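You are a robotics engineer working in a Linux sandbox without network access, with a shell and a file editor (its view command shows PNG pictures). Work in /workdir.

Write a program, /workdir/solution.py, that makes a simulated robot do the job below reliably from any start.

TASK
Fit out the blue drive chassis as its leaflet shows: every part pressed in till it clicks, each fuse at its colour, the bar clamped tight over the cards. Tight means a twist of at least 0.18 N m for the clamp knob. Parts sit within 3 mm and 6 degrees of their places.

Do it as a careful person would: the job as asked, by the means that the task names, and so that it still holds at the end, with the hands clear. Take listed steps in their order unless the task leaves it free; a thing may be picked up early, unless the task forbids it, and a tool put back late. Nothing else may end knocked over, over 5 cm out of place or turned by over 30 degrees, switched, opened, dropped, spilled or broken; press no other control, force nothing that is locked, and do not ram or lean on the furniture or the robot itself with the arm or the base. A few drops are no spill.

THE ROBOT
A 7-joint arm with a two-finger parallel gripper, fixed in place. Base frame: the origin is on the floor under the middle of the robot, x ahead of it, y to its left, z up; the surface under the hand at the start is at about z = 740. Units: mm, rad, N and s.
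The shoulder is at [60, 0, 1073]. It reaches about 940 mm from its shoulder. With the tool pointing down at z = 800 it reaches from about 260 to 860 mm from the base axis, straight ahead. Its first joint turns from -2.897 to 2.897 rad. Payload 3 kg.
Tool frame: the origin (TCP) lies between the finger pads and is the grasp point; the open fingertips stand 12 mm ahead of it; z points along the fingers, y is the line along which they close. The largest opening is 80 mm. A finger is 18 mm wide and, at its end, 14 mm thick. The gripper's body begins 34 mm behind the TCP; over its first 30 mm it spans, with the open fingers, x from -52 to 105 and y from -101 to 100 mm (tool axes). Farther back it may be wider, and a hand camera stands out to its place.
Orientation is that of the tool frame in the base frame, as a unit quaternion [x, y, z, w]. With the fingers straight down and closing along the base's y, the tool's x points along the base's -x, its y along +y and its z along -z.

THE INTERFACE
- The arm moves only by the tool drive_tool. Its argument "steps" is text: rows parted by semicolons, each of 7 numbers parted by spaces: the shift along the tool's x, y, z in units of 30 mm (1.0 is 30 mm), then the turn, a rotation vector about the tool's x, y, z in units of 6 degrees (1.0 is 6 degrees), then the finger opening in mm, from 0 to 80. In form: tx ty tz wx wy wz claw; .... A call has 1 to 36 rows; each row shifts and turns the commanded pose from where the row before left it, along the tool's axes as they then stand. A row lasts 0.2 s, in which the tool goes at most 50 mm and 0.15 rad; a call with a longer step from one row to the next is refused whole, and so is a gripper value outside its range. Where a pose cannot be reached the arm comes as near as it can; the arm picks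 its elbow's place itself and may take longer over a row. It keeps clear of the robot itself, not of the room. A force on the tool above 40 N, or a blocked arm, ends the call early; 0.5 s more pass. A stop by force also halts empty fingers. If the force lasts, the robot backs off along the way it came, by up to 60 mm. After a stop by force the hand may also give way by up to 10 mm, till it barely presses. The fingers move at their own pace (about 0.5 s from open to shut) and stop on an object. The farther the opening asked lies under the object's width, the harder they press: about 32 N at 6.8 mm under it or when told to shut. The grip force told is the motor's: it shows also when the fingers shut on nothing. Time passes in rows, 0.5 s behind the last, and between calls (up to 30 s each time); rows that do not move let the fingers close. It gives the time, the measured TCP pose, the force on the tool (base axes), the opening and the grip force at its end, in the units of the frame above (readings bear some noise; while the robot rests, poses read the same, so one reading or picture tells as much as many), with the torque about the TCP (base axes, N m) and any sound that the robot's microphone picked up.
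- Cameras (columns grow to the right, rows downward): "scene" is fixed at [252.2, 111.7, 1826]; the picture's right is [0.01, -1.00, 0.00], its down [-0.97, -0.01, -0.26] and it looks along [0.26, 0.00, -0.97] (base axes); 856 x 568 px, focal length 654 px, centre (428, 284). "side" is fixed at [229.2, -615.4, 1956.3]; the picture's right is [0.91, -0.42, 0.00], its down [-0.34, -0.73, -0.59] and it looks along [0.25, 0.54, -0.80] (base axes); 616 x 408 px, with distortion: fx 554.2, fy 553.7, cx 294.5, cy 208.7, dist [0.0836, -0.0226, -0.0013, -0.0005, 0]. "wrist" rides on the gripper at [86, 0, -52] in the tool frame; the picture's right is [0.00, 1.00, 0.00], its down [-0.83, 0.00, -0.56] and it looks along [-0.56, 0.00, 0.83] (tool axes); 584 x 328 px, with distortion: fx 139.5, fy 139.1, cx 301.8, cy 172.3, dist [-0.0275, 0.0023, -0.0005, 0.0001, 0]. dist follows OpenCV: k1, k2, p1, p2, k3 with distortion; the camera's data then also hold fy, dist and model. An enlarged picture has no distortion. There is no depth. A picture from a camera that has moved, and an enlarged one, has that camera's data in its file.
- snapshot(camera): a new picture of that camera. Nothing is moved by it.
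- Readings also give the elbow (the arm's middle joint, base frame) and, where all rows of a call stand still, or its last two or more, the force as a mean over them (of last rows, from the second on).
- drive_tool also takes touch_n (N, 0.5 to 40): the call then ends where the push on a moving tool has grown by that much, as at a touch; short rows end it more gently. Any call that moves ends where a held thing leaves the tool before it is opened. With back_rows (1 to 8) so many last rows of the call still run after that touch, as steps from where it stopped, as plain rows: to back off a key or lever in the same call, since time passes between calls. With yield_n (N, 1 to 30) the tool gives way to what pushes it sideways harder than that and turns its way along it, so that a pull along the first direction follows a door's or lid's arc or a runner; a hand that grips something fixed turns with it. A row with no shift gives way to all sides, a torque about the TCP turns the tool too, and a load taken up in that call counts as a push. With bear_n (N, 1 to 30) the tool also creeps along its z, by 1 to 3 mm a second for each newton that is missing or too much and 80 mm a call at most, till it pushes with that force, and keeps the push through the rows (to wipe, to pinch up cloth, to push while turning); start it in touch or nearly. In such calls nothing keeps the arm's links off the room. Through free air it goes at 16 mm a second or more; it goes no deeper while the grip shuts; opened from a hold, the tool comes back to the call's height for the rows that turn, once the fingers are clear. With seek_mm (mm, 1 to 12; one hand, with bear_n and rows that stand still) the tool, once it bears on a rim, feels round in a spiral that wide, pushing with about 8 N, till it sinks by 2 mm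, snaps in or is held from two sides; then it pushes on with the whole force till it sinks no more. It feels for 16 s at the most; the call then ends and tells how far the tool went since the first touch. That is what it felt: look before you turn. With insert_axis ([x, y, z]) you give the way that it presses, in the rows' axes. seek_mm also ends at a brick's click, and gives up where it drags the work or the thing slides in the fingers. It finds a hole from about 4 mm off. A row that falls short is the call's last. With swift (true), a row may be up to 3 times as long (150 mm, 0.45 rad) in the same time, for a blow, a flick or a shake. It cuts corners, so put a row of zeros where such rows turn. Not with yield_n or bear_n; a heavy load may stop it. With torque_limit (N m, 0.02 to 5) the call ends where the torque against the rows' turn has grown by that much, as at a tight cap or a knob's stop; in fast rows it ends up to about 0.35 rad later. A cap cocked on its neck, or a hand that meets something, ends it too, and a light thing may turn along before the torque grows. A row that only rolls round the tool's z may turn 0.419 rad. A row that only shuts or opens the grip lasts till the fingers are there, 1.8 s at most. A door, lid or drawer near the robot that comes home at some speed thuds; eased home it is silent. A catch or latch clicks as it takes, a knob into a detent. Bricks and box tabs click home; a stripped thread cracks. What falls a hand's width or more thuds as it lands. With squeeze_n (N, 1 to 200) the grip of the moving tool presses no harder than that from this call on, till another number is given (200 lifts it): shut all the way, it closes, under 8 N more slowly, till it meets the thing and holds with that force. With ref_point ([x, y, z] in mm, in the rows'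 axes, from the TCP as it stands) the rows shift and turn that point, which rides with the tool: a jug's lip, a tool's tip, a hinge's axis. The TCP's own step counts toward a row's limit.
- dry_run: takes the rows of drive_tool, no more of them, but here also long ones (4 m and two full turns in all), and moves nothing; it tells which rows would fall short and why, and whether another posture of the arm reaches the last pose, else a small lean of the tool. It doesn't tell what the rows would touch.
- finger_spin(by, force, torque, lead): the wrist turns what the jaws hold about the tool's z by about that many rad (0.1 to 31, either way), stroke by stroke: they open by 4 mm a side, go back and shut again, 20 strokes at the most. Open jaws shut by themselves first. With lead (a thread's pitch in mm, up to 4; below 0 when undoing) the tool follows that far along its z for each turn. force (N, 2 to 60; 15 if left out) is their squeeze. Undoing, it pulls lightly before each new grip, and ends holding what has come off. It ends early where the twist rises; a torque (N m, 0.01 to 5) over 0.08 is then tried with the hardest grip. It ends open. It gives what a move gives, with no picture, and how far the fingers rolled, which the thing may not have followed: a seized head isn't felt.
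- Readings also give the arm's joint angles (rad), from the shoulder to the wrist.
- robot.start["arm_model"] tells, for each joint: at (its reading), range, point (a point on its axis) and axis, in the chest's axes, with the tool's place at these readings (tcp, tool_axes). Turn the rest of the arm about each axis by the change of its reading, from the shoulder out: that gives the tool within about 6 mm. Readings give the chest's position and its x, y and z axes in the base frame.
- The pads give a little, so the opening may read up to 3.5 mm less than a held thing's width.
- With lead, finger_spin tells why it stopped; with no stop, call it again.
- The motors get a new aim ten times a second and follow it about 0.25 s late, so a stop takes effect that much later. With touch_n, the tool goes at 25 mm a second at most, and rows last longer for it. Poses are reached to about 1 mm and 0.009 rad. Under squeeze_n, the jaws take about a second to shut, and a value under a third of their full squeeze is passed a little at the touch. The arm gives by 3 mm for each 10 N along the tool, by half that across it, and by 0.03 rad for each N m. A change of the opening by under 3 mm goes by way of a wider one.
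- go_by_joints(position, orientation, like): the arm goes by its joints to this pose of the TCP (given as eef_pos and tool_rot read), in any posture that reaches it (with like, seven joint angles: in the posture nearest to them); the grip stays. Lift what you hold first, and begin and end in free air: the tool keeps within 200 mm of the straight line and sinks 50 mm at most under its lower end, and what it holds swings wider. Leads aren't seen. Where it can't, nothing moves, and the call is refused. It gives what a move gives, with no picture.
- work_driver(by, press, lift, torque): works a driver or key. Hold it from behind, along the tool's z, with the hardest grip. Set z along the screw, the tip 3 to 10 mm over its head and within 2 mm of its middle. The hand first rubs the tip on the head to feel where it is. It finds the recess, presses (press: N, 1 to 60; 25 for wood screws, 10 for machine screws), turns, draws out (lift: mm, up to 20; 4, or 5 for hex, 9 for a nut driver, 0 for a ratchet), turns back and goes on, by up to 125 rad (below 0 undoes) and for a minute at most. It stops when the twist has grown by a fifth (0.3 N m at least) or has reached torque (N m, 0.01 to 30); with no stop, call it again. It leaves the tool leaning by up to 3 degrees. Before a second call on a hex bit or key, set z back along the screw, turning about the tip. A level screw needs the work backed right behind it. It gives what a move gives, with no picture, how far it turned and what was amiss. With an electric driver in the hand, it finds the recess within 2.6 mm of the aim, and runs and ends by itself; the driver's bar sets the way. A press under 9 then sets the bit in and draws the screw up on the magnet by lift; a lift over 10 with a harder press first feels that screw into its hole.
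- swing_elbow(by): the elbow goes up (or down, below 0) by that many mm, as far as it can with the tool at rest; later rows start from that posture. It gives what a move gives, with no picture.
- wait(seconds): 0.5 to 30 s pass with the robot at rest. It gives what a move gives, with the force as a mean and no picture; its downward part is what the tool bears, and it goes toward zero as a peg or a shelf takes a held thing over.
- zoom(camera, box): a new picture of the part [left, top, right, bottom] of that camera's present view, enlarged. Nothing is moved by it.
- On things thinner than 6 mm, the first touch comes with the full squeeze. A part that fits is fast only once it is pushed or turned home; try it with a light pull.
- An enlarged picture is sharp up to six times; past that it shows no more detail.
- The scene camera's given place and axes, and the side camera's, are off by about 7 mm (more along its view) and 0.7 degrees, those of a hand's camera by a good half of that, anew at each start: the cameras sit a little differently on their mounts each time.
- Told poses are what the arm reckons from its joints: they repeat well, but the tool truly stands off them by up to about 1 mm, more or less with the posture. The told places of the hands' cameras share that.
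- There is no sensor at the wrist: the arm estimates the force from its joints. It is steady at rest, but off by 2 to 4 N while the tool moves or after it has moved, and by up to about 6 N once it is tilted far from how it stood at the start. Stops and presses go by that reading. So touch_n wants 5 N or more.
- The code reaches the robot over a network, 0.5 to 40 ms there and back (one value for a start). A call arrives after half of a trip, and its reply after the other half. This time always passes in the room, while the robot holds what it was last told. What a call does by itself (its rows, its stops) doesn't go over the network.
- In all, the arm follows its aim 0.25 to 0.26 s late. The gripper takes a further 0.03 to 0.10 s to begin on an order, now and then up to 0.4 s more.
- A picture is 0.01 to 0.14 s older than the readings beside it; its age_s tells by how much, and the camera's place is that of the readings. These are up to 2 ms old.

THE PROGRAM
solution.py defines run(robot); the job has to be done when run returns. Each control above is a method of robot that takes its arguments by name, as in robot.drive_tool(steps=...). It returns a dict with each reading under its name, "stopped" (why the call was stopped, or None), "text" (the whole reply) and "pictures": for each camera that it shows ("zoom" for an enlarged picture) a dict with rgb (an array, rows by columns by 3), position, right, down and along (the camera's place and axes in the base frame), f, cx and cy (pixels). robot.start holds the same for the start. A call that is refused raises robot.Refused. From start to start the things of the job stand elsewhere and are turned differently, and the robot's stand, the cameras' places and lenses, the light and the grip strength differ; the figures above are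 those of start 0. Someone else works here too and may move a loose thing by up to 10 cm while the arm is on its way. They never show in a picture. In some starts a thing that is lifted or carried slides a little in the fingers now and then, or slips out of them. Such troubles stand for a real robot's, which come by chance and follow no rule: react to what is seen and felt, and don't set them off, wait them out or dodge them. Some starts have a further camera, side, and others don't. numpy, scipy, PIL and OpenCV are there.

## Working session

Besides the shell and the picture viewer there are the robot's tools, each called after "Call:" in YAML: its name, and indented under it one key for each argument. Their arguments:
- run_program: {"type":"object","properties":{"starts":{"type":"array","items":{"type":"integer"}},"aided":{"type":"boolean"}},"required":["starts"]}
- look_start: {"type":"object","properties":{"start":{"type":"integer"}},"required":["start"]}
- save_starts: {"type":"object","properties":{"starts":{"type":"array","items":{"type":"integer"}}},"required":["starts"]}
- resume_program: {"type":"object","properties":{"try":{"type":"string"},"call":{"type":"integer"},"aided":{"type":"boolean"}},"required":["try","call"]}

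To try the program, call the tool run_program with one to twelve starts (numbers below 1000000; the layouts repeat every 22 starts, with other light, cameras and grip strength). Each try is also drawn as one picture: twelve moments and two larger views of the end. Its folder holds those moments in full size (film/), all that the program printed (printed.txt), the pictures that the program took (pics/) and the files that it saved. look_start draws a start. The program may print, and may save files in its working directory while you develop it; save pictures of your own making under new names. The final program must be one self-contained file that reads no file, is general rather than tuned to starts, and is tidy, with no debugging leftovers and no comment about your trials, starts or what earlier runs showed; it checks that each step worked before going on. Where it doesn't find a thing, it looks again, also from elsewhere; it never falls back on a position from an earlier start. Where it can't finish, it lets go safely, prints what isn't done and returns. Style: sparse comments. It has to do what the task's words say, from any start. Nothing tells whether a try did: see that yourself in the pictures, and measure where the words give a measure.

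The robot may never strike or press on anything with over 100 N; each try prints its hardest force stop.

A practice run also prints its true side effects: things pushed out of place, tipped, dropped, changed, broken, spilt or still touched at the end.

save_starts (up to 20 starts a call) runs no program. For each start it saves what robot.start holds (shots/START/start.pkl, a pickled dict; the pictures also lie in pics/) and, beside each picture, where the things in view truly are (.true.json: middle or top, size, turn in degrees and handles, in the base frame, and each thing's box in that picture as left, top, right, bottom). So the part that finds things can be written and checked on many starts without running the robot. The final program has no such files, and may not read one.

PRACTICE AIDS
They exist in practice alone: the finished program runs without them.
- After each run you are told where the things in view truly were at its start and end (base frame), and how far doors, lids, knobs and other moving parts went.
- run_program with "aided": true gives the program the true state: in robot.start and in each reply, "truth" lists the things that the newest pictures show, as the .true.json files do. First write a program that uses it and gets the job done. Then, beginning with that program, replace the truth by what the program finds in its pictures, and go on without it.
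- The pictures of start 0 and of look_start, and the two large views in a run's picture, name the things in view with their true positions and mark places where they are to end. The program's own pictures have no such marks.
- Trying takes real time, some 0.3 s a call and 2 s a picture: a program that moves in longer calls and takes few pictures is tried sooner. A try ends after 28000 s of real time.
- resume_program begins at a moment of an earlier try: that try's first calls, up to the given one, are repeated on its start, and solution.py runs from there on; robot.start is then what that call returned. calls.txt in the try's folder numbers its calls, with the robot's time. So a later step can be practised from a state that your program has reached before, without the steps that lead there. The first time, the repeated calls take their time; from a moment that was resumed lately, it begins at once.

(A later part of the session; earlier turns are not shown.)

```bash
cd /workdir; ls; ls runs | tail -5; wc -l src/*; ls runs/014_start0 | head -30; cat runs/014_start0/log.txt | head -200
```

```text
build.sh
dev
grid.py
mont.py
pics
runs
shots
solution.py
src
start0
zm.sh
013_start17
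013_start18
013_start19
013_start21
014_start0
   209 src/10_geometry.py
   170 src/20_models.py
   253 src/30_vision.py
   123 src/35_parts.py
   216 src/40_finding.py
    78 src/45_ground.py
   183 src/50_arm.py
   107 src/55_scene.py
   152 src/60_cell.py
   136 src/65_finder.py
   223 src/70_planner.py
   140 src/80_hand.py
   144 src/90_job.py
  2134 total
calls.txt
film
film.png
log.txt
pics
printed.txt
solution.py
state.pkl
4.5 [-103.08    0.08  277.8 ] tilt [ 0.23 -0.01] yaw -0.3 err [-0.48 -0.42  0.5 ] F [2.0, 0.5, -1.5] w 80.0 0.0 q [0.539, 0.119, -0.344, 2.072, 0.052, 0.958, 0.084] 
# chassis 36089.97 [-5.    5.   15.    0.    0.   -0.05]
# view [-7.21  5.27  2.39 -0.26 -0.49 -4.88] 0.78
#   frame [708.19 129.81 740.91  -0.01  -0.03   0.12] lens [-0.13  0.05  0.32  0.68  0.38  0.21]
8.2 [ -70.13 -112.42  196.99] tilt [0.01 0.19] yaw 90.0 err [ 0.37  0.18 -0.31] F [2.7, 0.9, 1.2] w 80.0 0.0 q [0.318, 0.271, -0.297, 2.094, 0.11, 0.796, -1.618] 
# view [-5.85 -3.98 -0.52 -0.16 -0.   -0.03] 0.81
#   frame [707.69 124.26 741.62  -0.04  -0.1   -0.09] lens [-4.44 -1.28 -1.19  0.4   0.05  0.38]
12.5 [-52.29 -57.48 183.02] tilt [24.87  0.08] yaw -0.2 err [ 0.31 -0.21  0.57] F [1.8, -0.6, 1.7] w 80.0 0.0 q [0.291, 0.363, -0.29, 2.005, 0.702, 0.909, -0.454] 
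# view [-0.49 -0.15 -0.47 -0.09  0.11 -0.04] 0.81
#   frame [707.15 124.71 740.03  -0.12  -0.05   0.4 ] lens [-5.65 -1.18 -0.12  0.77  0.56 -0.29]
14.6 [-108.88    0.43  198.96] tilt [  0.22 -24.78] yaw -0.2 err [-0.37 -0.07 -0.22] F [1.1, -2.0, 2.1] w 80.0 0.1 q [0.913, 0.147, -0.679, 2.482, -0.094, 0.126, 0.346] 
# view [-0.1  -0.59 -0.07 -0.13  0.17 -0.07] 0.8
#   frame [707.46 124.6  740.41  -0.06   0.03  -0.05] lens [-4.72 -0.74 -0.2   0.73  0.21  0.41]
15.6 [-109.37   -0.19  198.53] tilt [  0.36 -24.85] yaw 0.3 err [-0.14 -0.15 -0.04] F [1.0, -2.3, 1.9] w 80.0 0.0 q [0.913, 0.147, -0.679, 2.482, -0.094, 0.126, 0.346] out of reach, approached as far as the arm can: row 1
17.5 [-52.31  58.38 181.82] tilt [-25.12   0.3 ] yaw 0.0 err [ 0.29  0.2  -0.2 ] F [0.3, 0.4, -0.8] w 80.0 0.1 q [0.942, 0.581, -0.623, 1.78, -0.093, 1.045, 0.428] 
# view [ 0.37 -0.22  0.07  0.02  0.05  0.  ] 0.8
#   frame [707.43 124.57 740.55  -0.09  -0.01  -0.04] lens [-4.41 -0.96 -0.36  0.65  0.13  0.32]
18.7 [-52.24  58.11 181.85] tilt [-25.09   0.22] yaw 0.0 err [ 0.09 -0.07 -0.03] F [-0.4, -0.3, -1.8] w 80.0 0.0 q [0.834, 0.545, -0.497, 1.78, -0.178, 1.051, 0.483] out of reach, approached as far as the arm can: row 1
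22.3 [-69.55  77.58 197.88] tilt [0.06 0.17] yaw -70.2 err [ 0.09 -0.47  0.58] F [1.8, -0.8, -0.1] w 80.0 0.0 q [0.852, 0.403, -0.55, 1.953, 0.272, 0.862, 1.384] 
# view [ 0.27  0.03 -0.1   0.14  0.01  0.08] 0.82
#   frame [707.53 124.5  740.54  -0.07  -0.01  -0.07] lens [-4.46 -0.93 -0.29  0.65  0.12  0.4 ]
23.8 [-69.7   77.48 197.86] tilt [-0.12  0.14] yaw -70.1 err [ 0.06 -0.5   0.38] F [0.7, -0.1, -0.3] w 80.0 0.1 q [0.532, 0.354, -0.208, 1.96, 0.094, 0.841, 1.499] out of reach, approached as far as the arm can: row 1
26.7 [-140.48  310.42  337.44] tilt [-0.16  0.24] yaw -0.2 err [ 0.12 -0.08  0.33] F [1.0, -1.3, 0.0] w 80.0 0.1 q [0.654, 0.375, 0.066, 1.538, -0.026, 1.234, 0.728] 
28.8 [-140.89   89.92  337.78] tilt [-0.05  0.12] yaw -0.0 err [-0.3  -0.58  0.67] F [1.5, 0.3, -0.1] w 80.0 0.1 q [0.449, 0.005, -0.047, 2.044, 0.0, 1.096, 0.403] 
31.0 [-140.41 -129.98  337.93] tilt [-0.05  0.24] yaw -0.0 err [ 0.18 -0.48  0.81] F [0.5, -0.6, -1.7] w 80.0 0.1 q [0.243, -0.127, -0.244, 2.192, -0.037, 1.077, 0.021] 
33.1 [-140.63 -349.28  337.67] tilt [-0.05  0.24] yaw -0.0 err [-0.04  0.22  0.56] F [2.4, 0.0, 0.4] w 80.0 0.0 q [0.038, 0.016, -0.457, 2.03, 0.005, 1.1, -0.419] 
33.9 [-140.53 -349.08  337.77] tilt [-0.05  0.12] yaw -0.0 err [0.08 0.34 0.46] F [2.3, -0.5, 0.4] w 80.0 0.1 q [0.038, 0.016, -0.457, 2.03, 0.005, 1.1, -0.419] out of reach, approached as far as the arm can: row 1
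35.8 [  40.12 -389.15  337.9 ] tilt [-0.05  0.24] yaw -0.0 err [0.71 0.35 0.78] F [0.6, -0.6, -0.6] w 80.0 0.1 q [-0.124, 0.675, -0.387, 1.107, 0.239, 1.403, -0.471] 
37.1 [  40.12 -389.45  337.7 ] tilt [-0.05  0.12] yaw -0.0 err [ 0.46 -0.07  0.31] F [1.6, -0.5, -1.4] w 80.0 0.0 q [-0.326, 0.646, -0.063, 1.114, 0.035, 1.386, -0.38] out of reach, approached as far as the arm can: row 1
38.4 [  78.18 -358.78  319.23] tilt [-0.05  0.24] yaw -0.0 err [0.05 0.72 0.61] F [1.6, 0.0, -0.5] w 80.0 0.0 q [-0.284, 0.792, -0.051, 0.911, 0.033, 1.44, -0.323] 
40.0 [  82.35 -253.87  318.25] tilt [-0.05  0.12] yaw -0.0 err [-0.72 -0.03 -0.36] F [2.5, -2.0, -1.0] w 80.0 0.0 q [-0.155, 0.668, -0.03, 1.122, 0.016, 1.353, -0.18] 
41.5 [  38.84 -169.55  337.06] tilt [-0.05  0.24] yaw -0.0 err [-0.57 -0.05 -0.06] F [1.7, -0.4, 0.2] w 80.0 0.2 q [-0.061, 0.44, -0.005, 1.442, 0.0, 1.264, -0.063] 
44.2 [ 38.99 180.35 336.96] tilt [-0.05  0.12] yaw -0.0 err [-0.42 -0.15 -0.15] F [0.9, -0.5, 0.6] w 80.0 0.0 q [0.356, 0.735, 0.11, 0.969, -0.075, 1.445, 0.45] 
45.9 [-46.93 275.87 318.09] tilt [-0.05  0.12] yaw -0.0 err [ 0.   -0.3  -0.53] F [1.7, 0.4, 0.6] w 80.0 0.0 q [0.485, 0.588, 0.147, 1.264, -0.084, 1.299, 0.632] 
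47.3 [-33.61 250.23 275.45] tilt [-0.05  0.12] yaw -0.0 err [-0.29 -0.27 -0.02] F [2.1, -1.8, -1.4] w 80.0 0.0 q [0.449, 0.597, 0.134, 1.356, -0.082, 1.196, 0.593] 
# leaflet [126.47   0.06  -0.12   0.01   0.02  -0.04] 0.82
# other leaflet [ 131.64 -716.45   -0.01   -0.02    0.01    0.13] 0.88
# tray [ -26.29 -264.99   -0.38   -0.03   -0.      0.02] 0.77
53.4 [-21.9  319.28 243.03] tilt [-0.03  0.07] yaw -59.8 err [-0.39 -0.29  0.12] F [2.2, -2.6, 0.4] w 80.0 0.0 q [0.632, 0.829, -0.024, 1.044, 0.017, 1.271, 1.656] 
# found axis card [-13.93 209.55  81.07] up [-0.    0.04  1.  ] yaw -23.87 merit 0.73
# found axis card [ -1.88 236.81  81.1 ] up [-0.    0.04  1.  ] yaw -23.83 merit 0.73
# found main card [ 10.63 264.88  80.93] up [-0.    0.03  1.  ] yaw -23.75 merit 0.79
# found axis card [ 22.51 291.66  80.84] up [-0.    0.04  1.  ] yaw -23.86 merit 0.77
# found axis card [ 34.65 319.07  80.72] up [-0.    0.05  1.  ] yaw -23.69 merit 0.65
# confirm bar [-150.64    7.91   15.59] 0.85
# found bar [-150.79    8.11   14.97] up [-0.   -0.01  1.  ] yaw 84.29 merit 0.85
# spots yellow [[-99, -265, 29], [-27, 125, 16], [-81, -265, 31], [-36, 140, 30]]
64.5 [ -46.96 -340.21  206.57] tilt [-0.03  0.07] yaw -59.8 err [0.82 0.23 0.56] F [2.7, 0.5, -0.1] w 80.0 0.1 q [-0.087, 0.415, -0.281, 1.848, 0.141, 0.897, 0.611] 
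66.2 [-161.65 -277.91  170.36] tilt [ 0.01 -0.09] yaw -59.8 err [0.84 0.39 0.71] F [1.2, -0.3, 0.5] w 80.0 0.1 q [-0.01, 0.14, -0.291, 2.363, 0.063, 0.646, 0.696] 
67.8 [ -54.73 -215.87  169.72] tilt [-0.03  0.07] yaw -59.8 err [0.14 0.3  0.06] F [1.9, -0.6, 0.6] w 80.0 0.2 q [0.058, 0.367, -0.218, 2.026, 0.11, 0.761, 0.82] 
# examine [ -99.   -265.     28.81] [('yellow fuse', np.float64(0.93), np.float64(0.37))] [18, 20, 19]
# found yellow fuse [ -98.05 -265.01   27.68] up [ 0.01 -0.01  1.  ] yaw 0.06 merit 0.93
# spots green [[-36, -373, 18], [-204, -109, 17], [135, -307, 18], [-180, -175, 19], [-222, -205, 20], [153, -304, 12], [-219, -118, 18], [-138, -436, 12], [-222, -223, 20], [-180, -157, 19]]
72.1 [  14.68 -448.61  195.13] tilt [0.02 0.16] yaw -59.8 err [-0.54 -0.17  0.36] F [1.4, -1.0, 0.5] w 80.0 0.0 q [-0.272, 0.744, -0.253, 1.337, 0.19, 1.084, 0.494] 
73.8 [ -53.77 -340.86  158.87] tilt [-0.03  0.07] yaw -59.8 err [ 0.24 -0.04  0.45] F [4.1, 2.2, 1.0] w 80.0 0.1 q [-0.112, 0.471, -0.255, 1.897, 0.159, 0.792, 0.593] 
75.8 [  26.55 -353.06  158.64] tilt [0.07 0.01] yaw -89.8 err [-0.09 -0.28  0.23] F [1.4, -0.9, 0.2] w 80.0 0.1 q [-0.077, 0.714, -0.316, 1.506, 0.251, 0.962, 1.105] 
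# examine [ -36.   -373.     17.58] [('green fuse', np.float64(0.84), np.float64(0.23)), ('terminal block', np.float64(0.03), np.float64(0.02))] [21, 23, 22]
# found green fuse [ -35.82 -374.31    4.47] up [-0.02  1.   -0.03] yaw -160.68 merit 0.84
79.3 [-196.35 -195.98  195.16] tilt [0.07 0.01] yaw -89.8 err [0.07 0.42 0.6 ] F [1.5, -0.7, -0.7] w 80.0 0.1 q [0.197, -0.058, -0.356, 2.525, -0.033, 0.67, 1.438] 
80.2 [-196.25 -196.08  195.06] tilt [0.07 0.01] yaw -89.9 err [0.15 0.17 0.29] F [1.2, -0.7, -1.0] w 80.0 0.1 q [0.197, -0.058, -0.356, 2.525, -0.033, 0.67, 1.438] out of reach, approached as far as the arm can: row 1
81.9 [-265.59  -88.83  158.99] tilt [0.07 0.01] yaw -89.8 err [ 0.04 -0.05  0.78] F [1.5, -1.2, -0.5] w 80.0 0.1 q [0.284, -0.161, -0.201, 2.775, -0.065, 0.524, 1.71] 
83.4 [-141.79  -88.17  157.98] tilt [0.07 0.17] yaw -89.9 err [-0.43  0.61 -0.23] F [1.1, 0.3, 0.7] w 80.0 0.0 q [0.278, 0.161, -0.202, 2.372, 0.054, 0.616, 1.604] 
# examine [-204.   -109.     17.37] [('green fuse', np.float64(0.26), np.float64(0.25)), ('terminal block', np.float64(1.2), np.float64(0.51))] [24, 26, 25]
# found terminal block [-206.48 -109.7    18.78] up [-0.   -0.02  1.  ] yaw 19.1 merit 1.2
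87.5 [  85.94 -345.41  184.04] tilt [0.07 0.01] yaw -89.9 err [ 0.18 -0.75 -0.46] F [1.0, -1.6, 0.9] w 80.0 0.0 q [-0.141, 0.878, -0.241, 1.131, 0.201, 1.155, 1.19] 
94.6 [ 140.96 -281.04  184.11] tilt [-0.19  0.02] yaw 120.0 err [ 0.36  0.26 -0.4 ] F [1.1, -1.3, 0.7] w 80.0 0.1 q [-0.293, 1.171, 0.281, 0.6, -0.265, 1.389, -2.225] 
96.5 [  72.62 -326.9   158.97] tilt [-0.26  0.17] yaw 89.9 err [ 0.25  0.32 -0.1 ] F [1.3, -0.5, -1.1] w 80.0 0.1 q [-0.428, 0.829, 0.222, 1.281, -0.194, 1.054, -1.747] 
# examine [ 135.   -307.     18.23] [('green fuse', np.float64(0.5), np.float64(0.24)), ('terminal block', np.float64(1.16), np.float64(0.41))] [27, 28, 29]
# found terminal block [ 137.34 -306.07   17.77] up [ 0.01 -0.01  1.  ] yaw 15.51 merit 1.16
100.4 [-172.59  -87.36  196.98] tilt [-0.18  0.25] yaw 89.9 err [0.83 0.24 0.42] F [1.7, -2.1, -0.5] w 80.0 0.1 q [-0.37, -0.003, 0.45, 2.457, -0.005, 0.691, -1.485] 
101.2 [-172.49  -87.56  196.98] tilt [-0.18  0.25] yaw 89.9 err [ 0.64 -0.04  0.27] F [1.5, -1.9, -0.4] w 80.0 0.1 q [-0.37, -0.003, 0.45, 2.457, -0.005, 0.691, -1.485] out of reach, approached as far as the arm can: row 1
103.0 [-243.05 -194.9   160.77] tilt [-0.01  0.09] yaw 89.9 err [-0.42  0.32  0.55] F [0.9, 0.4, 1.5] w 80.0 0.0 q [-0.464, -0.094, 0.302, 2.69, 0.051, 0.545, -1.777] 
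106.3 [-200.26 -112.45  160.56] tilt [-0.16  0.01] yaw 0.1 err [-0.04 -0.08  0.34] F [2.3, -1.6, 0.1] w 80.0 0.1 q [-0.405, 0.005, 0.433, 2.571, -0.01, 0.565, 0.037] 
# examine [-180.   -175.     19.38] [('green fuse', np.float64(0.29), np.float64(0.09)), ('terminal block', np.float64(1.17), np.float64(0.46))] [30, 31, 32]
# found terminal block [-181.6  -173.3    18.49] up [ 0.   -0.01  1.  ] yaw 89.74 merit 1.17
108.3 [-200.26 -112.45  160.56] tilt [-0.16  0.01] yaw 0.2 err [-0.03 -0.05  0.22] F [2.6, -1.3, 0.0] w 80.0 0.0 q [-0.405, 0.005, 0.433, 2.573, -0.01, 0.565, 0.035] out of reach, approached as far as the arm can: row 1
111.0 [-129.9  -231.09  185.31] tilt [0.07 0.93] yaw -60.2 err [-0.57 -0.32 -0.15] F [1.7, 1.4, 1.3] w 80.0 0.1 q [-0.456, 0.162, 0.253, 2.274, -0.065, 0.726, 0.897] 
# examine [-222.   -205.     20.08] [('green fuse', np.float64(0.45), np.float64(0.26)), ('terminal block', np.float64(1.21), np.float64(0.67))] [32, 33, 31]
# found terminal block [-222.99 -206.77   18.45] up [-0.   -0.01  1.  ] yaw 84.84 merit 1.21
# spots orange [[-99, -220, 29], [6, -460, 16], [6, -520, 20], [6, -502, 20], [6, -478, 19], [-27, 71, 16]]
117.3 [ -23.28 -246.66  195.27] tilt [0.12 0.26] yaw 29.9 err [ 0.28 -0.46  0.08] F [1.5, 1.7, 0.3] w 80.0 0.0 q [-0.62, 0.459, 0.469, 1.855, -0.26, 0.894, -0.546] 
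# examine [ -99.   -220.     28.91] [('orange fuse', np.float64(1.02), np.float64(0.46))] [20, 19, 34]
# found orange fuse [ -98.15 -218.85   28.1 ] up [ 0.01 -0.01  1.  ] yaw 0.1 merit 1.02
# spots dark [[-174, 320, 19], [-264, -52, 19], [117, -229, 20], [-156, 167, 15], [135, -226, 14], [-138, -448, 24], [-264, -34, 22], [135, -103, 32], [-279, -43, 22]]
121.3 [ -23.28 -246.56  195.57] tilt [0.04 0.12] yaw 29.7 err [ 0.18 -0.2   0.36] F [1.8, 0.8, 0.8] w 80.0 0.0 q [-0.384, 0.421, 0.208, 1.861, -0.11, 0.874, -0.642] out of reach, approached as far as the arm can: row 1
125.2 [-90.87 364.45 196.4 ] tilt [0.01 0.23] yaw 29.7 err [ 0.61  0.32 -0.08] F [-0.6, -0.1, -0.1] w 80.0 0.2 q [0.473, 0.778, 0.353, 1.299, -0.271, 1.112, 0.333] 
126.4 [-91.07 364.05 196.7 ] tilt [0.12 0.26] yaw 29.9 err [ 0.2  -0.19  0.25] F [0.8, -1.2, -1.2] w 80.0 0.0 q [0.66, 0.747, 0.084, 1.307, -0.061, 1.091, 0.23] out of reach, approached as far as the arm can: row 1
128.1 [-222.57  363.62  160.51] tilt [0.01 0.23] yaw 29.7 err [ 0.26 -0.51  0.39] F [4.6, 1.1, 0.3] w 80.0 0.2 q [0.745, 0.504, 0.12, 1.824, -0.075, 0.82, 0.382] 
131.4 [-129.48  368.34  160.31] tilt [-0.09 -0.03] yaw -59.9 err [ 0.39 -0.49  0.19] F [-0.2, -0.3, -2.4] w 80.0 0.0 q [0.89, 0.707, -0.164, 1.485, 0.126, 0.96, 1.74] 
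# examine [-174.    320.     19.28] [('relay', np.float64(-0.08), np.float64(0.01)), ('knob', np.float64(0.86), np.float64(0.35))] [35, 37, 36]
# found knob [-175.7   324.58   11.47] up [-0. -0.  1.] yaw 6.95 merit 0.86
136.3 [-212.93 -128.41  197.04] tilt [-0.09 -0.03] yaw -59.8 err [-0.15 -0.97  0.45] F [0.8, -0.4, -1.1] w 80.0 0.1 q [0.459, -0.133, -0.475, 2.595, -0.101, 0.663, 1.114] 
137.1 [-212.73 -128.31  197.14] tilt [-0.09 -0.03] yaw -59.8 err [ 0.1  -0.53  0.39] F [0.9, -0.4, -1.0] w 80.0 0.0 q [0.459, -0.133, -0.475, 2.595, -0.101, 0.663, 1.114] out of reach, approached as far as the arm can: row 1
138.8 [-281.78  -20.35  160.68] tilt [-0.05 -0.19] yaw -59.9 err [ 0.22 -0.53  0.44] F [2.5, -1.9, -0.6] w 80.0 0.0 q [0.621, -0.182, -0.367, 2.784, -0.134, 0.531, 1.422] 
139.7 [-281.68  -20.45  160.68] tilt [-0.15 -0.13] yaw -59.9 err [ 0.25 -0.45  0.28] F [2.3, -2.0, -0.3] w 80.0 0.0 q [0.621, -0.182, -0.367, 2.784, -0.134, 0.531, 1.422] out of reach, approached as far as the arm can: row 1
141.6 [-201.66  -32.05  160.35] tilt [0.07 0.17] yaw -90.0 err [-0.3  -0.27  0.11] F [1.5, -0.2, -0.5] w 80.0 0.0 q [0.579, 0.03, -0.372, 2.543, 0.019, 0.576, 1.765] 
# examine [-264.   -52.    19.4] [('relay', np.float64(0.94), np.float64(0.12)), ('knob', np.float64(0.31), np.float64(0.05))] [38, 40, 39]
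# found relay [-269.03  -45.38   22.24] up [-0.   -0.01  1.  ] yaw 12.03 merit 0.94
143.8 [-201.66  -32.05  160.35] tilt [0.07 0.17] yaw -90.0 err [-0.19 -0.18  0.07] F [1.8, -0.6, -0.6] w 80.0 0.0 q [0.579, 0.03, -0.37, 2.543, 0.019, 0.574, 1.765] out of reach, approached as far as the arm can: row 1
147.0 [ 124.41 -317.37  196.27] tilt [0.07 0.17] yaw -90.0 err [-0.17 -0.97 -0.83] F [1.8, -0.5, 1.2] w 80.0 0.0 q [-0.082, 1.082, -0.379, 0.756, 0.339, 1.351, 1.227] 
147.8 [ 124.51 -317.27  196.47] tilt [-0.01  0.25] yaw -90.0 err [-0.01 -0.53 -0.34] F [1.7, -0.4, 1.2] w 80.0 0.0 q [-0.082, 1.082, -0.379, 0.756, 0.339, 1.351, 1.227] out of reach, approached as far as the arm can: row 1
149.6 [  55.46 -208.72  160.81] tilt [-0.01  0.25] yaw -89.9 err [0.1  0.06 0.06] F [1.4, 0.9, -0.1] w 80.0 0.0 q [0.201, 0.716, -0.401, 1.52, 0.314, 0.972, 1.279] 
150.7 [  55.36 -208.72  160.81] tilt [-0.01  0.25] yaw -89.9 err [-0.04  0.04  0.04] F [1.7, 0.7, -0.2] w 80.0 0.0 q [0.038, 0.682, -0.195, 1.527, 0.15, 0.949, 1.37] out of reach, approached as far as the arm can: row 1
154.2 [  96.27 -291.07  160.4 ] tilt [0.07 0.24] yaw -0.2 err [-0.51 -0.43 -0.34] F [4.6, 0.3, 0.4] w 80.0 0.1 q [-0.26, 0.878, 0.061, 1.173, -0.054, 1.098, -0.192] 
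# examine [ 117.   -229.     19.91] [('relay', np.float64(0.84), np.float64(0.14)), ('knob', np.float64(0.3), np.float64(0.01))] [41, 42, 43]
# found relay [ 122.29 -226.65   13.6 ] up [1.   0.01 0.01] yaw 149.29 merit 0.84
158.9 [-61.21 167.79 192.96] tilt [-0.05  0.24] yaw -0.3 err [0.3  0.29 0.52] F [0.5, 0.7, -1.0] w 80.0 0.1 q [0.26, 0.483, 0.227, 1.773, -0.133, 0.902, 0.55] 
160.6 [-175.7   229.89  156.65] tilt [0.07 0.24] yaw -0.2 err [0.52 0.25 0.57] F [0.6, 0.5, -2.9] w 80.0 0.0 q [0.38, 0.374, 0.271, 2.063, -0.145, 0.726, 0.747] 
162.6 [-143.14  103.03  156.7 ] tilt [0.04 0.12] yaw 30.1 err [-0.44 -0.48  0.61] F [0.0, -0.1, -2.7] w 80.0 0.0 q [0.127, 0.284, 0.297, 2.203, -0.133, 0.674, -0.007] 
# examine [-156.    167.     15.25] [('relay', np.float64(-0.02), np.float64(0.01)), ('knob', np.float64(0.85), np.float64(0.36))] [44, 45, 46]
# found knob [-156.08  169.66   11.49] up [-0.  0.  1.] yaw 23.19 merit 0.85
# plan main card [ 10.63 264.88  80.93] cost 4.39 home True tilt 0.0 opening 16.38 [-0.    0.   -1.15]
171.0 [ 10.75 264.57 119.26] tilt [0.09 0.12] yaw -24.1 err [ 0.12 -0.31 -0.05] F [2.3, 1.1, 0.5] w 15.9 0.1 q [0.469, 0.949, 0.099, 1.157, -0.091, 1.04, 0.993] 
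# sight 47 main card [-0.26  0.06  0.02 -0.21 -0.08 -0.01] 127 0.93
171.7 [ 10.25 265.29 105.37] tilt [-0.38  0.1 ] yaw -24.1 err [-0.17  0.25  0.03] F [2.9, 0.7, 0.3] w 15.9 0.1 q [0.476, 0.974, 0.094, 1.148, -0.096, 1.028, 0.998] 
173.0 [ 10.35 265.01  88.86] tilt [-0.38  0.1 ] yaw -24.1 err [-0.07 -0.03 -0.09] F [0.0, 1.8, 0.5] w 15.9 0.1 q [0.476, 1.0, 0.091, 1.143, -0.098, 1.005, 0.998] 
174.1 [ 10.45 265.11  88.87] tilt [-0.27  0.08] yaw -23.9 err [ 0.03  0.07 -0.09] F [0.2, 2.6, 0.1] w 11.6 31.9 q [0.476, 1.0, 0.093, 1.145, -0.098, 1.004, 0.998] 
176.4 [ 10.45 264.84 143.06] tilt [-0.27  0.08] yaw -24.1 err [ 0.04 -0.19  0.1 ] F [0.9, -0.4, -1.4] w 11.3 31.9 q [0.475, 0.916, 0.094, 1.152, -0.091, 1.082, 0.995] 
# in hand 48 main card [-1.79 -0.03  0.64 -0.06  0.81  0.04] merit 0.61 moved 2.02
# deliver 0.01 True [41.5 64.  99. ] 0.0 0.77
180.0 [ 39.51  64.27 147.33] tilt [-0.28 -0.56] yaw -0.3 err [-0.19  0.24 -0.04] F [2.8, 0.7, 0.8] w 11.3 32.0 q [0.182, 0.707, 0.11, 1.517, -0.103, 0.915, 0.333] 
# in hand 49 main card [ 0.22 -0.06 -0.13 -0.17  0.2   0.01] merit 0.59 moved 0.6
# chassis [-0.03  0.38  0.18  0.01  0.01  0.04] 0.8
181.0 [ 39.71  64.28 142.23] tilt [-0.28 -0.56] yaw -0.3 err [-0.17 -0.19 -0.19] F [2.5, 0.4, 1.3] w 11.3 32.1 q [0.183, 0.714, 0.108, 1.517, -0.103, 0.908, 0.333] 
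181.7 [ 40.41  64.38 143.13] tilt [-0.27 -1.14] yaw 0.3 err [ 0.43 -0.21  0.59] F [2.1, 0.7, 1.0] w 11.3 32.1 q [0.183, 0.71, 0.108, 1.524, -0.106, 0.895, 0.328] 
182.4 [ 39.31  64.38 141.83] tilt [-0.27 -1.14] yaw 0.3 err [-0.19 -0.31 -0.28] F [1.5, -0.2, -0.1] w 11.3 31.9 q [0.183, 0.709, 0.108, 1.529, -0.106, 0.892, 0.328] 
183.1 [ 39.31  64.38 141.93] tilt [-0.27 -1.14] yaw 0.3 err [-0.37 -0.42 -0.53] F [1.4, -0.2, 0.0] w 11.3 31.7 q [0.183, 0.709, 0.108, 1.529, -0.106, 0.892, 0.328] 
183.8 [ 40.41  64.28 143.03] tilt [-0.27 -1.14] yaw 0.3 err [ 0.55 -0.62  0.28] F [1.4, -0.3, -0.2] w 11.3 32.2 q [0.183, 0.71, 0.108, 1.524, -0.106, 0.897, 0.326] 
184.5 [ 39.11  65.58 142.83] tilt [-0.27 -1.14] yaw 0.3 err [-0.27  0.51  0.45] F [1.6, -0.6, -0.1] w 11.3 31.8 q [0.185, 0.709, 0.108, 1.527, -0.106, 0.894, 0.33] 
185.2 [ 40.41  64.18 141.83] tilt [-0.27 -1.14] yaw 0.3 err [ 0.73 -0.27 -0.31] F [0.5, -0.5, -0.2] w 11.3 31.8 q [0.183, 0.712, 0.108, 1.524, -0.106, 0.894, 0.328] 
185.9 [ 39.21  64.28 142.73] tilt [-0.27 -1.14] yaw 0.3 err [ 0.01 -0.4   0.24] F [1.3, 0.0, -1.8] w 11.3 32.1 q [0.183, 0.709, 0.108, 1.529, -0.106, 0.894, 0.328] 
188.4 [ 40.1   64.53 100.83] tilt [-0.39 -1.25] yaw 0.3 err [ 0.9  -0.15  6.34] F [1.5, -0.3, 9.8] w 11.3 31.7 q [0.168, 0.782, 0.126, 1.52, -0.14, 0.831, 0.347] 
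# pushed to 2.34 False
193.4 [42.   65.14 97.73] tilt [ 0.07 -0.34] yaw -0.0 err [2.8  0.46 3.24] F [2.2, 0.3, 1.4] w 11.3 32.0 q [0.164, 0.799, 0.131, 1.496, -0.126, 0.85, 0.34] the tool went since the first touch: [1.9, 0.7, -2.1] heard: snap stopped in row 2: it sank and bears again, or is held from two sides; the commanded pose is now the measured one
# sought to -0.71 True
194.3 [42.7  65.34 96.83] tilt [ 0.07 -0.34] yaw -0.0 err [ 0.7  0.2 -0.9] F [1.3, 0.8, 0.9] w 14.2 0.1 q [0.164, 0.803, 0.129, 1.492, -0.126, 0.852, 0.34] 
195.6 [ 42.31  65.21 118.63] tilt [ 0.07 -0.22] yaw -0.0 err [ 0.3   0.1  -1.07] F [1.8, 0.3, -1.5] w 14.2 0.1 q [0.162, 0.764, 0.133, 1.497, -0.12, 0.883, 0.337] 
# seated 50 [-0.09  1.03  0.48  0.1  -0.13 -0.06] 123 0.87
# DONE main card 39.41
# plan axis card [-13.93 209.55  81.07] cost 4.46 home True tilt 2.27 opening 52.0 [-0.   -0.   -2.15]
202.2 [ 42.21  65.26 159.33] tilt [ 0.07 -0.34] yaw -0.0 err [ 0.21  0.15 -0.37] F [0.0, -0.9, -0.5] w 14.2 0.1 q [0.159, 0.702, 0.138, 1.494, -0.112, 0.949, 0.332] 
205.7 [-13.58 209.24 119.4 ] tilt [ 2.41 -0.65] yaw 66.1 err [ 0.43 -0.04 -0.49] F [1.6, -0.1, 2.5] w 52.2 0.1 q [0.19, 0.789, 0.361, 1.513, -0.293, 0.866, -0.515] 
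# sight 51 axis card [-0.08 -0.1   0.09  0.4  -0.04  0.1 ] 272 0.89
206.4 [-13.98 209.35 105.7 ] tilt [ 2.41 -0.65] yaw 66.1 err [ 0.13  0.13 -0.28] F [1.5, -2.7, 2.1] w 52.2 0.0 q [0.194, 0.81, 0.354, 1.513, -0.3, 0.843, -0.511] 
207.7 [-14.28 209.07  87.9 ] tilt [ 2.41 -0.65] yaw 66.1 err [-0.14 -0.17 -0.24] F [1.5, -1.0, 1.4] w 52.2 0.0 q [0.201, 0.84, 0.346, 1.508, -0.309, 0.819, -0.508] 
208.8 [-14.28 209.07  88.  ] tilt [ 2.41 -0.65] yaw 66.1 err [-0.14 -0.17 -0.14] F [1.6, -1.0, 1.2] w 39.4 31.9 q [0.201, 0.84, 0.346, 1.508, -0.307, 0.819, -0.51] 
211.2 [-13.87 209.01 141.6 ] tilt [ 2.41 -0.65] yaw 66.1 err [ 0.27 -0.23 -0.54] F [3.2, -0.4, -2.1] w 39.4 32.6 q [0.185, 0.75, 0.368, 1.517, -0.279, 0.899, -0.522] 
# in hand 52 axis card [ 0.08 -0.16  0.31  0.36 -0.08  0.07] merit 0.81 moved 0.84
# deliver 1.37 True [41.5 32.  99. ] 0.0 0.46
212.5 [-14.28 209.51 141.4 ] tilt [ 2.38 -0.81] yaw 66.1 err [-0.23  0.35 -0.55] F [3.1, -0.4, -1.0] w 39.4 32.3 q [0.346, 0.721, 0.166, 1.524, -0.103, 0.878, -0.618] out of reach, approached as far as the arm can: row 1
215.8 [ 41.65  32.38 145.19] tilt [-0.5   0.41] yaw 89.7 err [ 0.31  0.52 -0.84] F [2.7, -1.8, -1.4] w 39.4 32.2 q [0.079, 0.705, 0.182, 1.529, -0.155, 0.93, -1.253] 
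# in hand 53 axis card [-0.13 -0.02 -0.1   0.04  0.41  0.02] merit 0.8 moved 0.48
# chassis [-0.27  0.5  -0.01 -0.07 -0.03  0.04] 0.8
216.8 [ 40.95  32.78 140.39] tilt [0.15 0.41] yaw 90.2 err [-0.01  0.41 -0.53] F [2.4, -1.0, 0.5] w 39.4 31.6 q [0.073, 0.71, 0.187, 1.534, -0.15, 0.916, -1.265] 
217.5 [ 40.95  32.78 140.49] tilt [0.15 0.41] yaw 90.2 err [-0.06  0.73 -0.74] F [2.3, -0.9, 0.4] w 39.4 31.9 q [0.073, 0.71, 0.187, 1.534, -0.15, 0.916, -1.265] 
218.2 [ 40.95  31.58 141.69] tilt [0.15 0.41] yaw 90.2 err [-0.11 -0.15  0.2 ] F [2.0, -0.7, -0.5] w 39.4 33.0 q [0.072, 0.709, 0.187, 1.536, -0.15, 0.918, -1.267] 
218.9 [ 41.05  32.48 140.39] tilt [0.15 0.41] yaw 90.2 err [-0.05  0.36 -0.63] F [1.6, -1.1, -0.1] w 39.4 32.5 q [0.073, 0.71, 0.187, 1.536, -0.152, 0.916, -1.265] 
219.6 [ 41.15  32.08 140.89] tilt [0.15 0.41] yaw 90.2 err [ 0.06  0.1  -0.45] F [1.2, -1.3, -0.3] w 39.4 31.9 q [0.072, 0.709, 0.187, 1.536, -0.15, 0.918, -1.267] 
222.1 [41.65 32.03 98.49] tilt [0.07 0.17] yaw 90.2 err [0.55 0.05 5.15] F [2.1, -0.8, 9.2] w 39.4 31.6 q [0.079, 0.78, 0.178, 1.531, -0.164, 0.848, -1.258] 
# pushed to 1.15 False
224.1 [41.95 31.84 96.69] tilt [0.15 0.41] yaw 90.3 err [ 0.85 -0.15  3.35] F [1.6, -0.4, 1.6] w 39.4 32.3 q [0.077, 0.785, 0.18, 1.527, -0.164, 0.852, -1.26] the tool went since the first touch: [0.3, -0.1, -1.6] heard: snap stopped in row 2: it sank and bears again, or is held from two sides; the commanded pose is now the measured one
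# sought to -0.23 True
225.0 [42.85 31.84 96.09] tilt [0.23 0.5 ] yaw 90.3 err [ 0.9  0.  -0.6] F [2.1, 0.2, -0.3] w 42.3 0.1 q [0.077, 0.789, 0.178, 1.522, -0.164, 0.853, -1.26] 
226.3 [ 42.55  32.01 119.09] tilt [0.23 0.5 ] yaw 90.3 err [ 0.4   0.17 -0.61] F [0.4, -0.4, -0.1] w 42.3 0.1 q [0.072, 0.749, 0.185, 1.527, -0.159, 0.888, -1.264] 
# seated 54 [-0.57  0.15  0.36  0.29 -0.02  0.39] 287 0.89
# DONE axis card 46.02
# plan axis card [ -1.88 236.81  81.1 ] cost 0.48 home True tilt 0.0 opening 24.52 [-0.    0.   -1.15]
229.5 [ 42.66  31.76 159.19] tilt [0.15 0.41] yaw 90.2 err [ 0.51 -0.07 -0.32] F [1.1, 1.6, 0.3] w 42.3 0.1 q [0.065, 0.688, 0.195, 1.522, -0.148, 0.953, -1.269] 
234.2 [ -1.61 237.05 119.43] tilt [-0.27  0.08] yaw -23.8 err [ 0.26  0.24 -0.08] F [0.8, -0.7, -1.0] w 24.4 0.1 q [0.585, 0.852, -0.101, 1.335, 0.089, 0.963, 0.885] 
# sight 55 axis card [ 0.05 -0.09 -0.03  0.03  0.02 -0.09] 151 0.89
235.0 [ -1.22 237.37 105.73] tilt [-0.16  0.06] yaw -23.8 err [0.65 0.66 0.26] F [0.7, 0.4, -0.5] w 24.4 0.2 q [0.583, 0.874, -0.099, 1.33, 0.089, 0.944, 0.885] 
235.7 [ -1.52 237.17 105.33] tilt [-0.27  0.08] yaw -23.8 err [0.74 0.86 0.01] F [1.2, 0.0, -0.6] w 24.4 0.1 q [0.585, 0.874, -0.099, 1.332, 0.089, 0.944, 0.885] 
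237.0 [ -2.32 236.99  88.93] tilt [-0.27  0.08] yaw -23.8 err [-0.07  0.68  0.02] F [0.8, -1.2, 1.2] w 24.4 0.0 q [0.583, 0.899, -0.098, 1.332, 0.091, 0.918, 0.885] 
238.1 [ -2.32 237.09  89.13] tilt [-0.16  0.06] yaw -23.8 err [-0.07  0.78  0.22] F [1.2, -1.2, 1.2] w 11.3 32.5 q [0.583, 0.899, -0.098, 1.333, 0.091, 0.916, 0.883] 
240.4 [ -2.51 236.63 142.93] tilt [-0.27  0.08] yaw -23.8 err [-0.26  0.31  0.02] F [1.2, 0.4, 0.0] w 11.3 32.6 q [0.585, 0.813, -0.101, 1.339, 0.084, 0.997, 0.887] 
# in hand 56 axis card [-1.72  0.02  0.84 -0.12  0.68  0.09] merit 0.55 moved 2.04
# deliver 0.01 True [41.5  0.  99. ] 0.0 0.74
244.2 [ 39.79   0.17 147.65] tilt [-0.16 -0.68] yaw -0.4 err [ 0.59  0.2  -0.09] F [1.7, -2.2, 0.4] w 11.3 31.6 q [0.281, 0.661, -0.122, 1.597, 0.091, 0.878, 0.136] 
# in hand 57 axis card [-0.05 -0.02  0.02  0.01 -0.01 -0.  ] merit 0.56 moved 0.08
# chassis [ 0.08  0.29 -0.15 -0.01  0.04 -0.01] 0.8
245.2 [ 39.89   0.78 143.05] tilt [-0.16 -0.68] yaw 0.2 err [0.59 0.49 0.47] F [2.5, -1.9, 0.5] w 11.3 32.5 q [0.281, 0.668, -0.119, 1.597, 0.089, 0.869, 0.127] 
245.9 [ 39.19   0.68 142.35] tilt [-0.16 -0.68] yaw 0.2 err [0.25 0.64 0.05] F [2.3, -2.4, 0.1] w 11.3 32.2 q [0.281, 0.668, -0.119, 1.6, 0.089, 0.867, 0.127] 
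246.6 [ 39.19   0.48 142.25] tilt [-0.16 -0.68] yaw 0.2 err [ 0.18  0.63 -0.18] F [2.4, -2.3, 0.5] w 11.3 31.8 q [0.281, 0.668, -0.119, 1.6, 0.089, 0.867, 0.127] 
249.1 [ 40.09  -0.77 100.05] tilt [-0.39 -0.91] yaw 0.2 err [ 1.08 -0.62  5.62] F [2.9, -4.4, 9.9] w 11.3 32.5 q [0.276, 0.74, -0.113, 1.595, 0.091, 0.798, 0.127] 
# pushed to 1.62 False
251.2 [41.19 -0.87 97.85] tilt [-0.16 -0.11] yaw -0.0 err [ 2.18 -0.72  3.41] F [3.0, -1.7, 2.5] w 11.3 32.7 q [0.269, 0.752, -0.108, 1.578, 0.096, 0.815, 0.126] the tool went since the first touch: [1.1, -0.2, -2.0] heard: snap stopped in row 2: it sank and bears again, or is held from two sides; the commanded pose is now the measured one
# sought to -0.75 True
252.1 [41.39 -0.97 97.45] tilt [-0.16 -0.11] yaw -0.0 err [ 0.2 -0.1 -0.4] F [1.4, -1.7, 0.7] w 15.1 0.1 q [0.269, 0.752, -0.108, 1.576, 0.096, 0.817, 0.126] 
253.4 [ 41.69  -1.19 118.15] tilt [-0.16 -0.11] yaw -0.0 err [ 0.5  -0.38 -0.61] F [2.4, 0.1, -0.7] w 15.1 0.1 q [0.271, 0.717, -0.11, 1.58, 0.093, 0.848, 0.127] 
# seated 58 [ 0.   -0.52 -0.15  0.2   0.02 -0.13] 147 0.89
# DONE axis card 49.03
# plan axis card [ 22.51 291.66  80.84] cost 4.63 home True tilt 7.33 opening 52.0 [-0.   -0.61 -2.18]
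256.6 [ 40.7   -1.24 157.75] tilt [-0.16 -0.11] yaw -0.0 err [-0.49 -0.43 -1.01] F [2.8, 0.0, -0.6] w 15.1 0.1 q [0.272, 0.653, -0.115, 1.58, 0.084, 0.913, 0.133] 
260.1 [ 22.72 290.88 120.39] tilt [ 6.81 -2.99] yaw 66.1 err [0.55 0.04 0.09] F [3.7, -0.7, 0.9] w 52.2 0.1 q [0.428, 0.981, 0.178, 1.138, -0.091, 0.927, -0.581] 
# sight 59 axis card [-0.26  0.45  0.22 -0.01 -0.06 -0.  ] 272 0.86
261.0 [ 22.61 291.3  106.49] tilt [ 6.77 -3.15] yaw 66.1 err [ 0.51 -0.05 -0.05] F [0.9, -1.1, 1.0] w 52.2 0.0 q [0.429, 1.004, 0.176, 1.134, -0.093, 0.908, -0.581] 
262.3 [ 22.31 291.32  88.09] tilt [ 6.81 -2.99] yaw 66.1 err [ 0.22 -0.04  0.07] F [1.7, 0.2, 0.7] w 52.2 0.0 q [0.431, 1.035, 0.175, 1.124, -0.096, 0.887, -0.581] 
263.4 [ 22.31 291.12  88.19] tilt [ 6.81 -2.99] yaw 66.1 err [ 0.22 -0.24  0.17] F [1.9, 0.6, 0.5] w 39.4 31.9 q [0.431, 1.035, 0.175, 1.124, -0.094, 0.887, -0.581] 
265.7 [ 22.42 291.46 142.49] tilt [ 6.81 -2.99] yaw 66.1 err [0.32 0.1  0.47] F [1.6, -1.0, 0.4] w 39.4 32.2 q [0.426, 0.948, 0.183, 1.14, -0.091, 0.96, -0.578] 
# in hand 60 axis card [ 0.56 -0.09  0.29  0.19 -0.38  0.02] merit 0.77 moved 0.69
```

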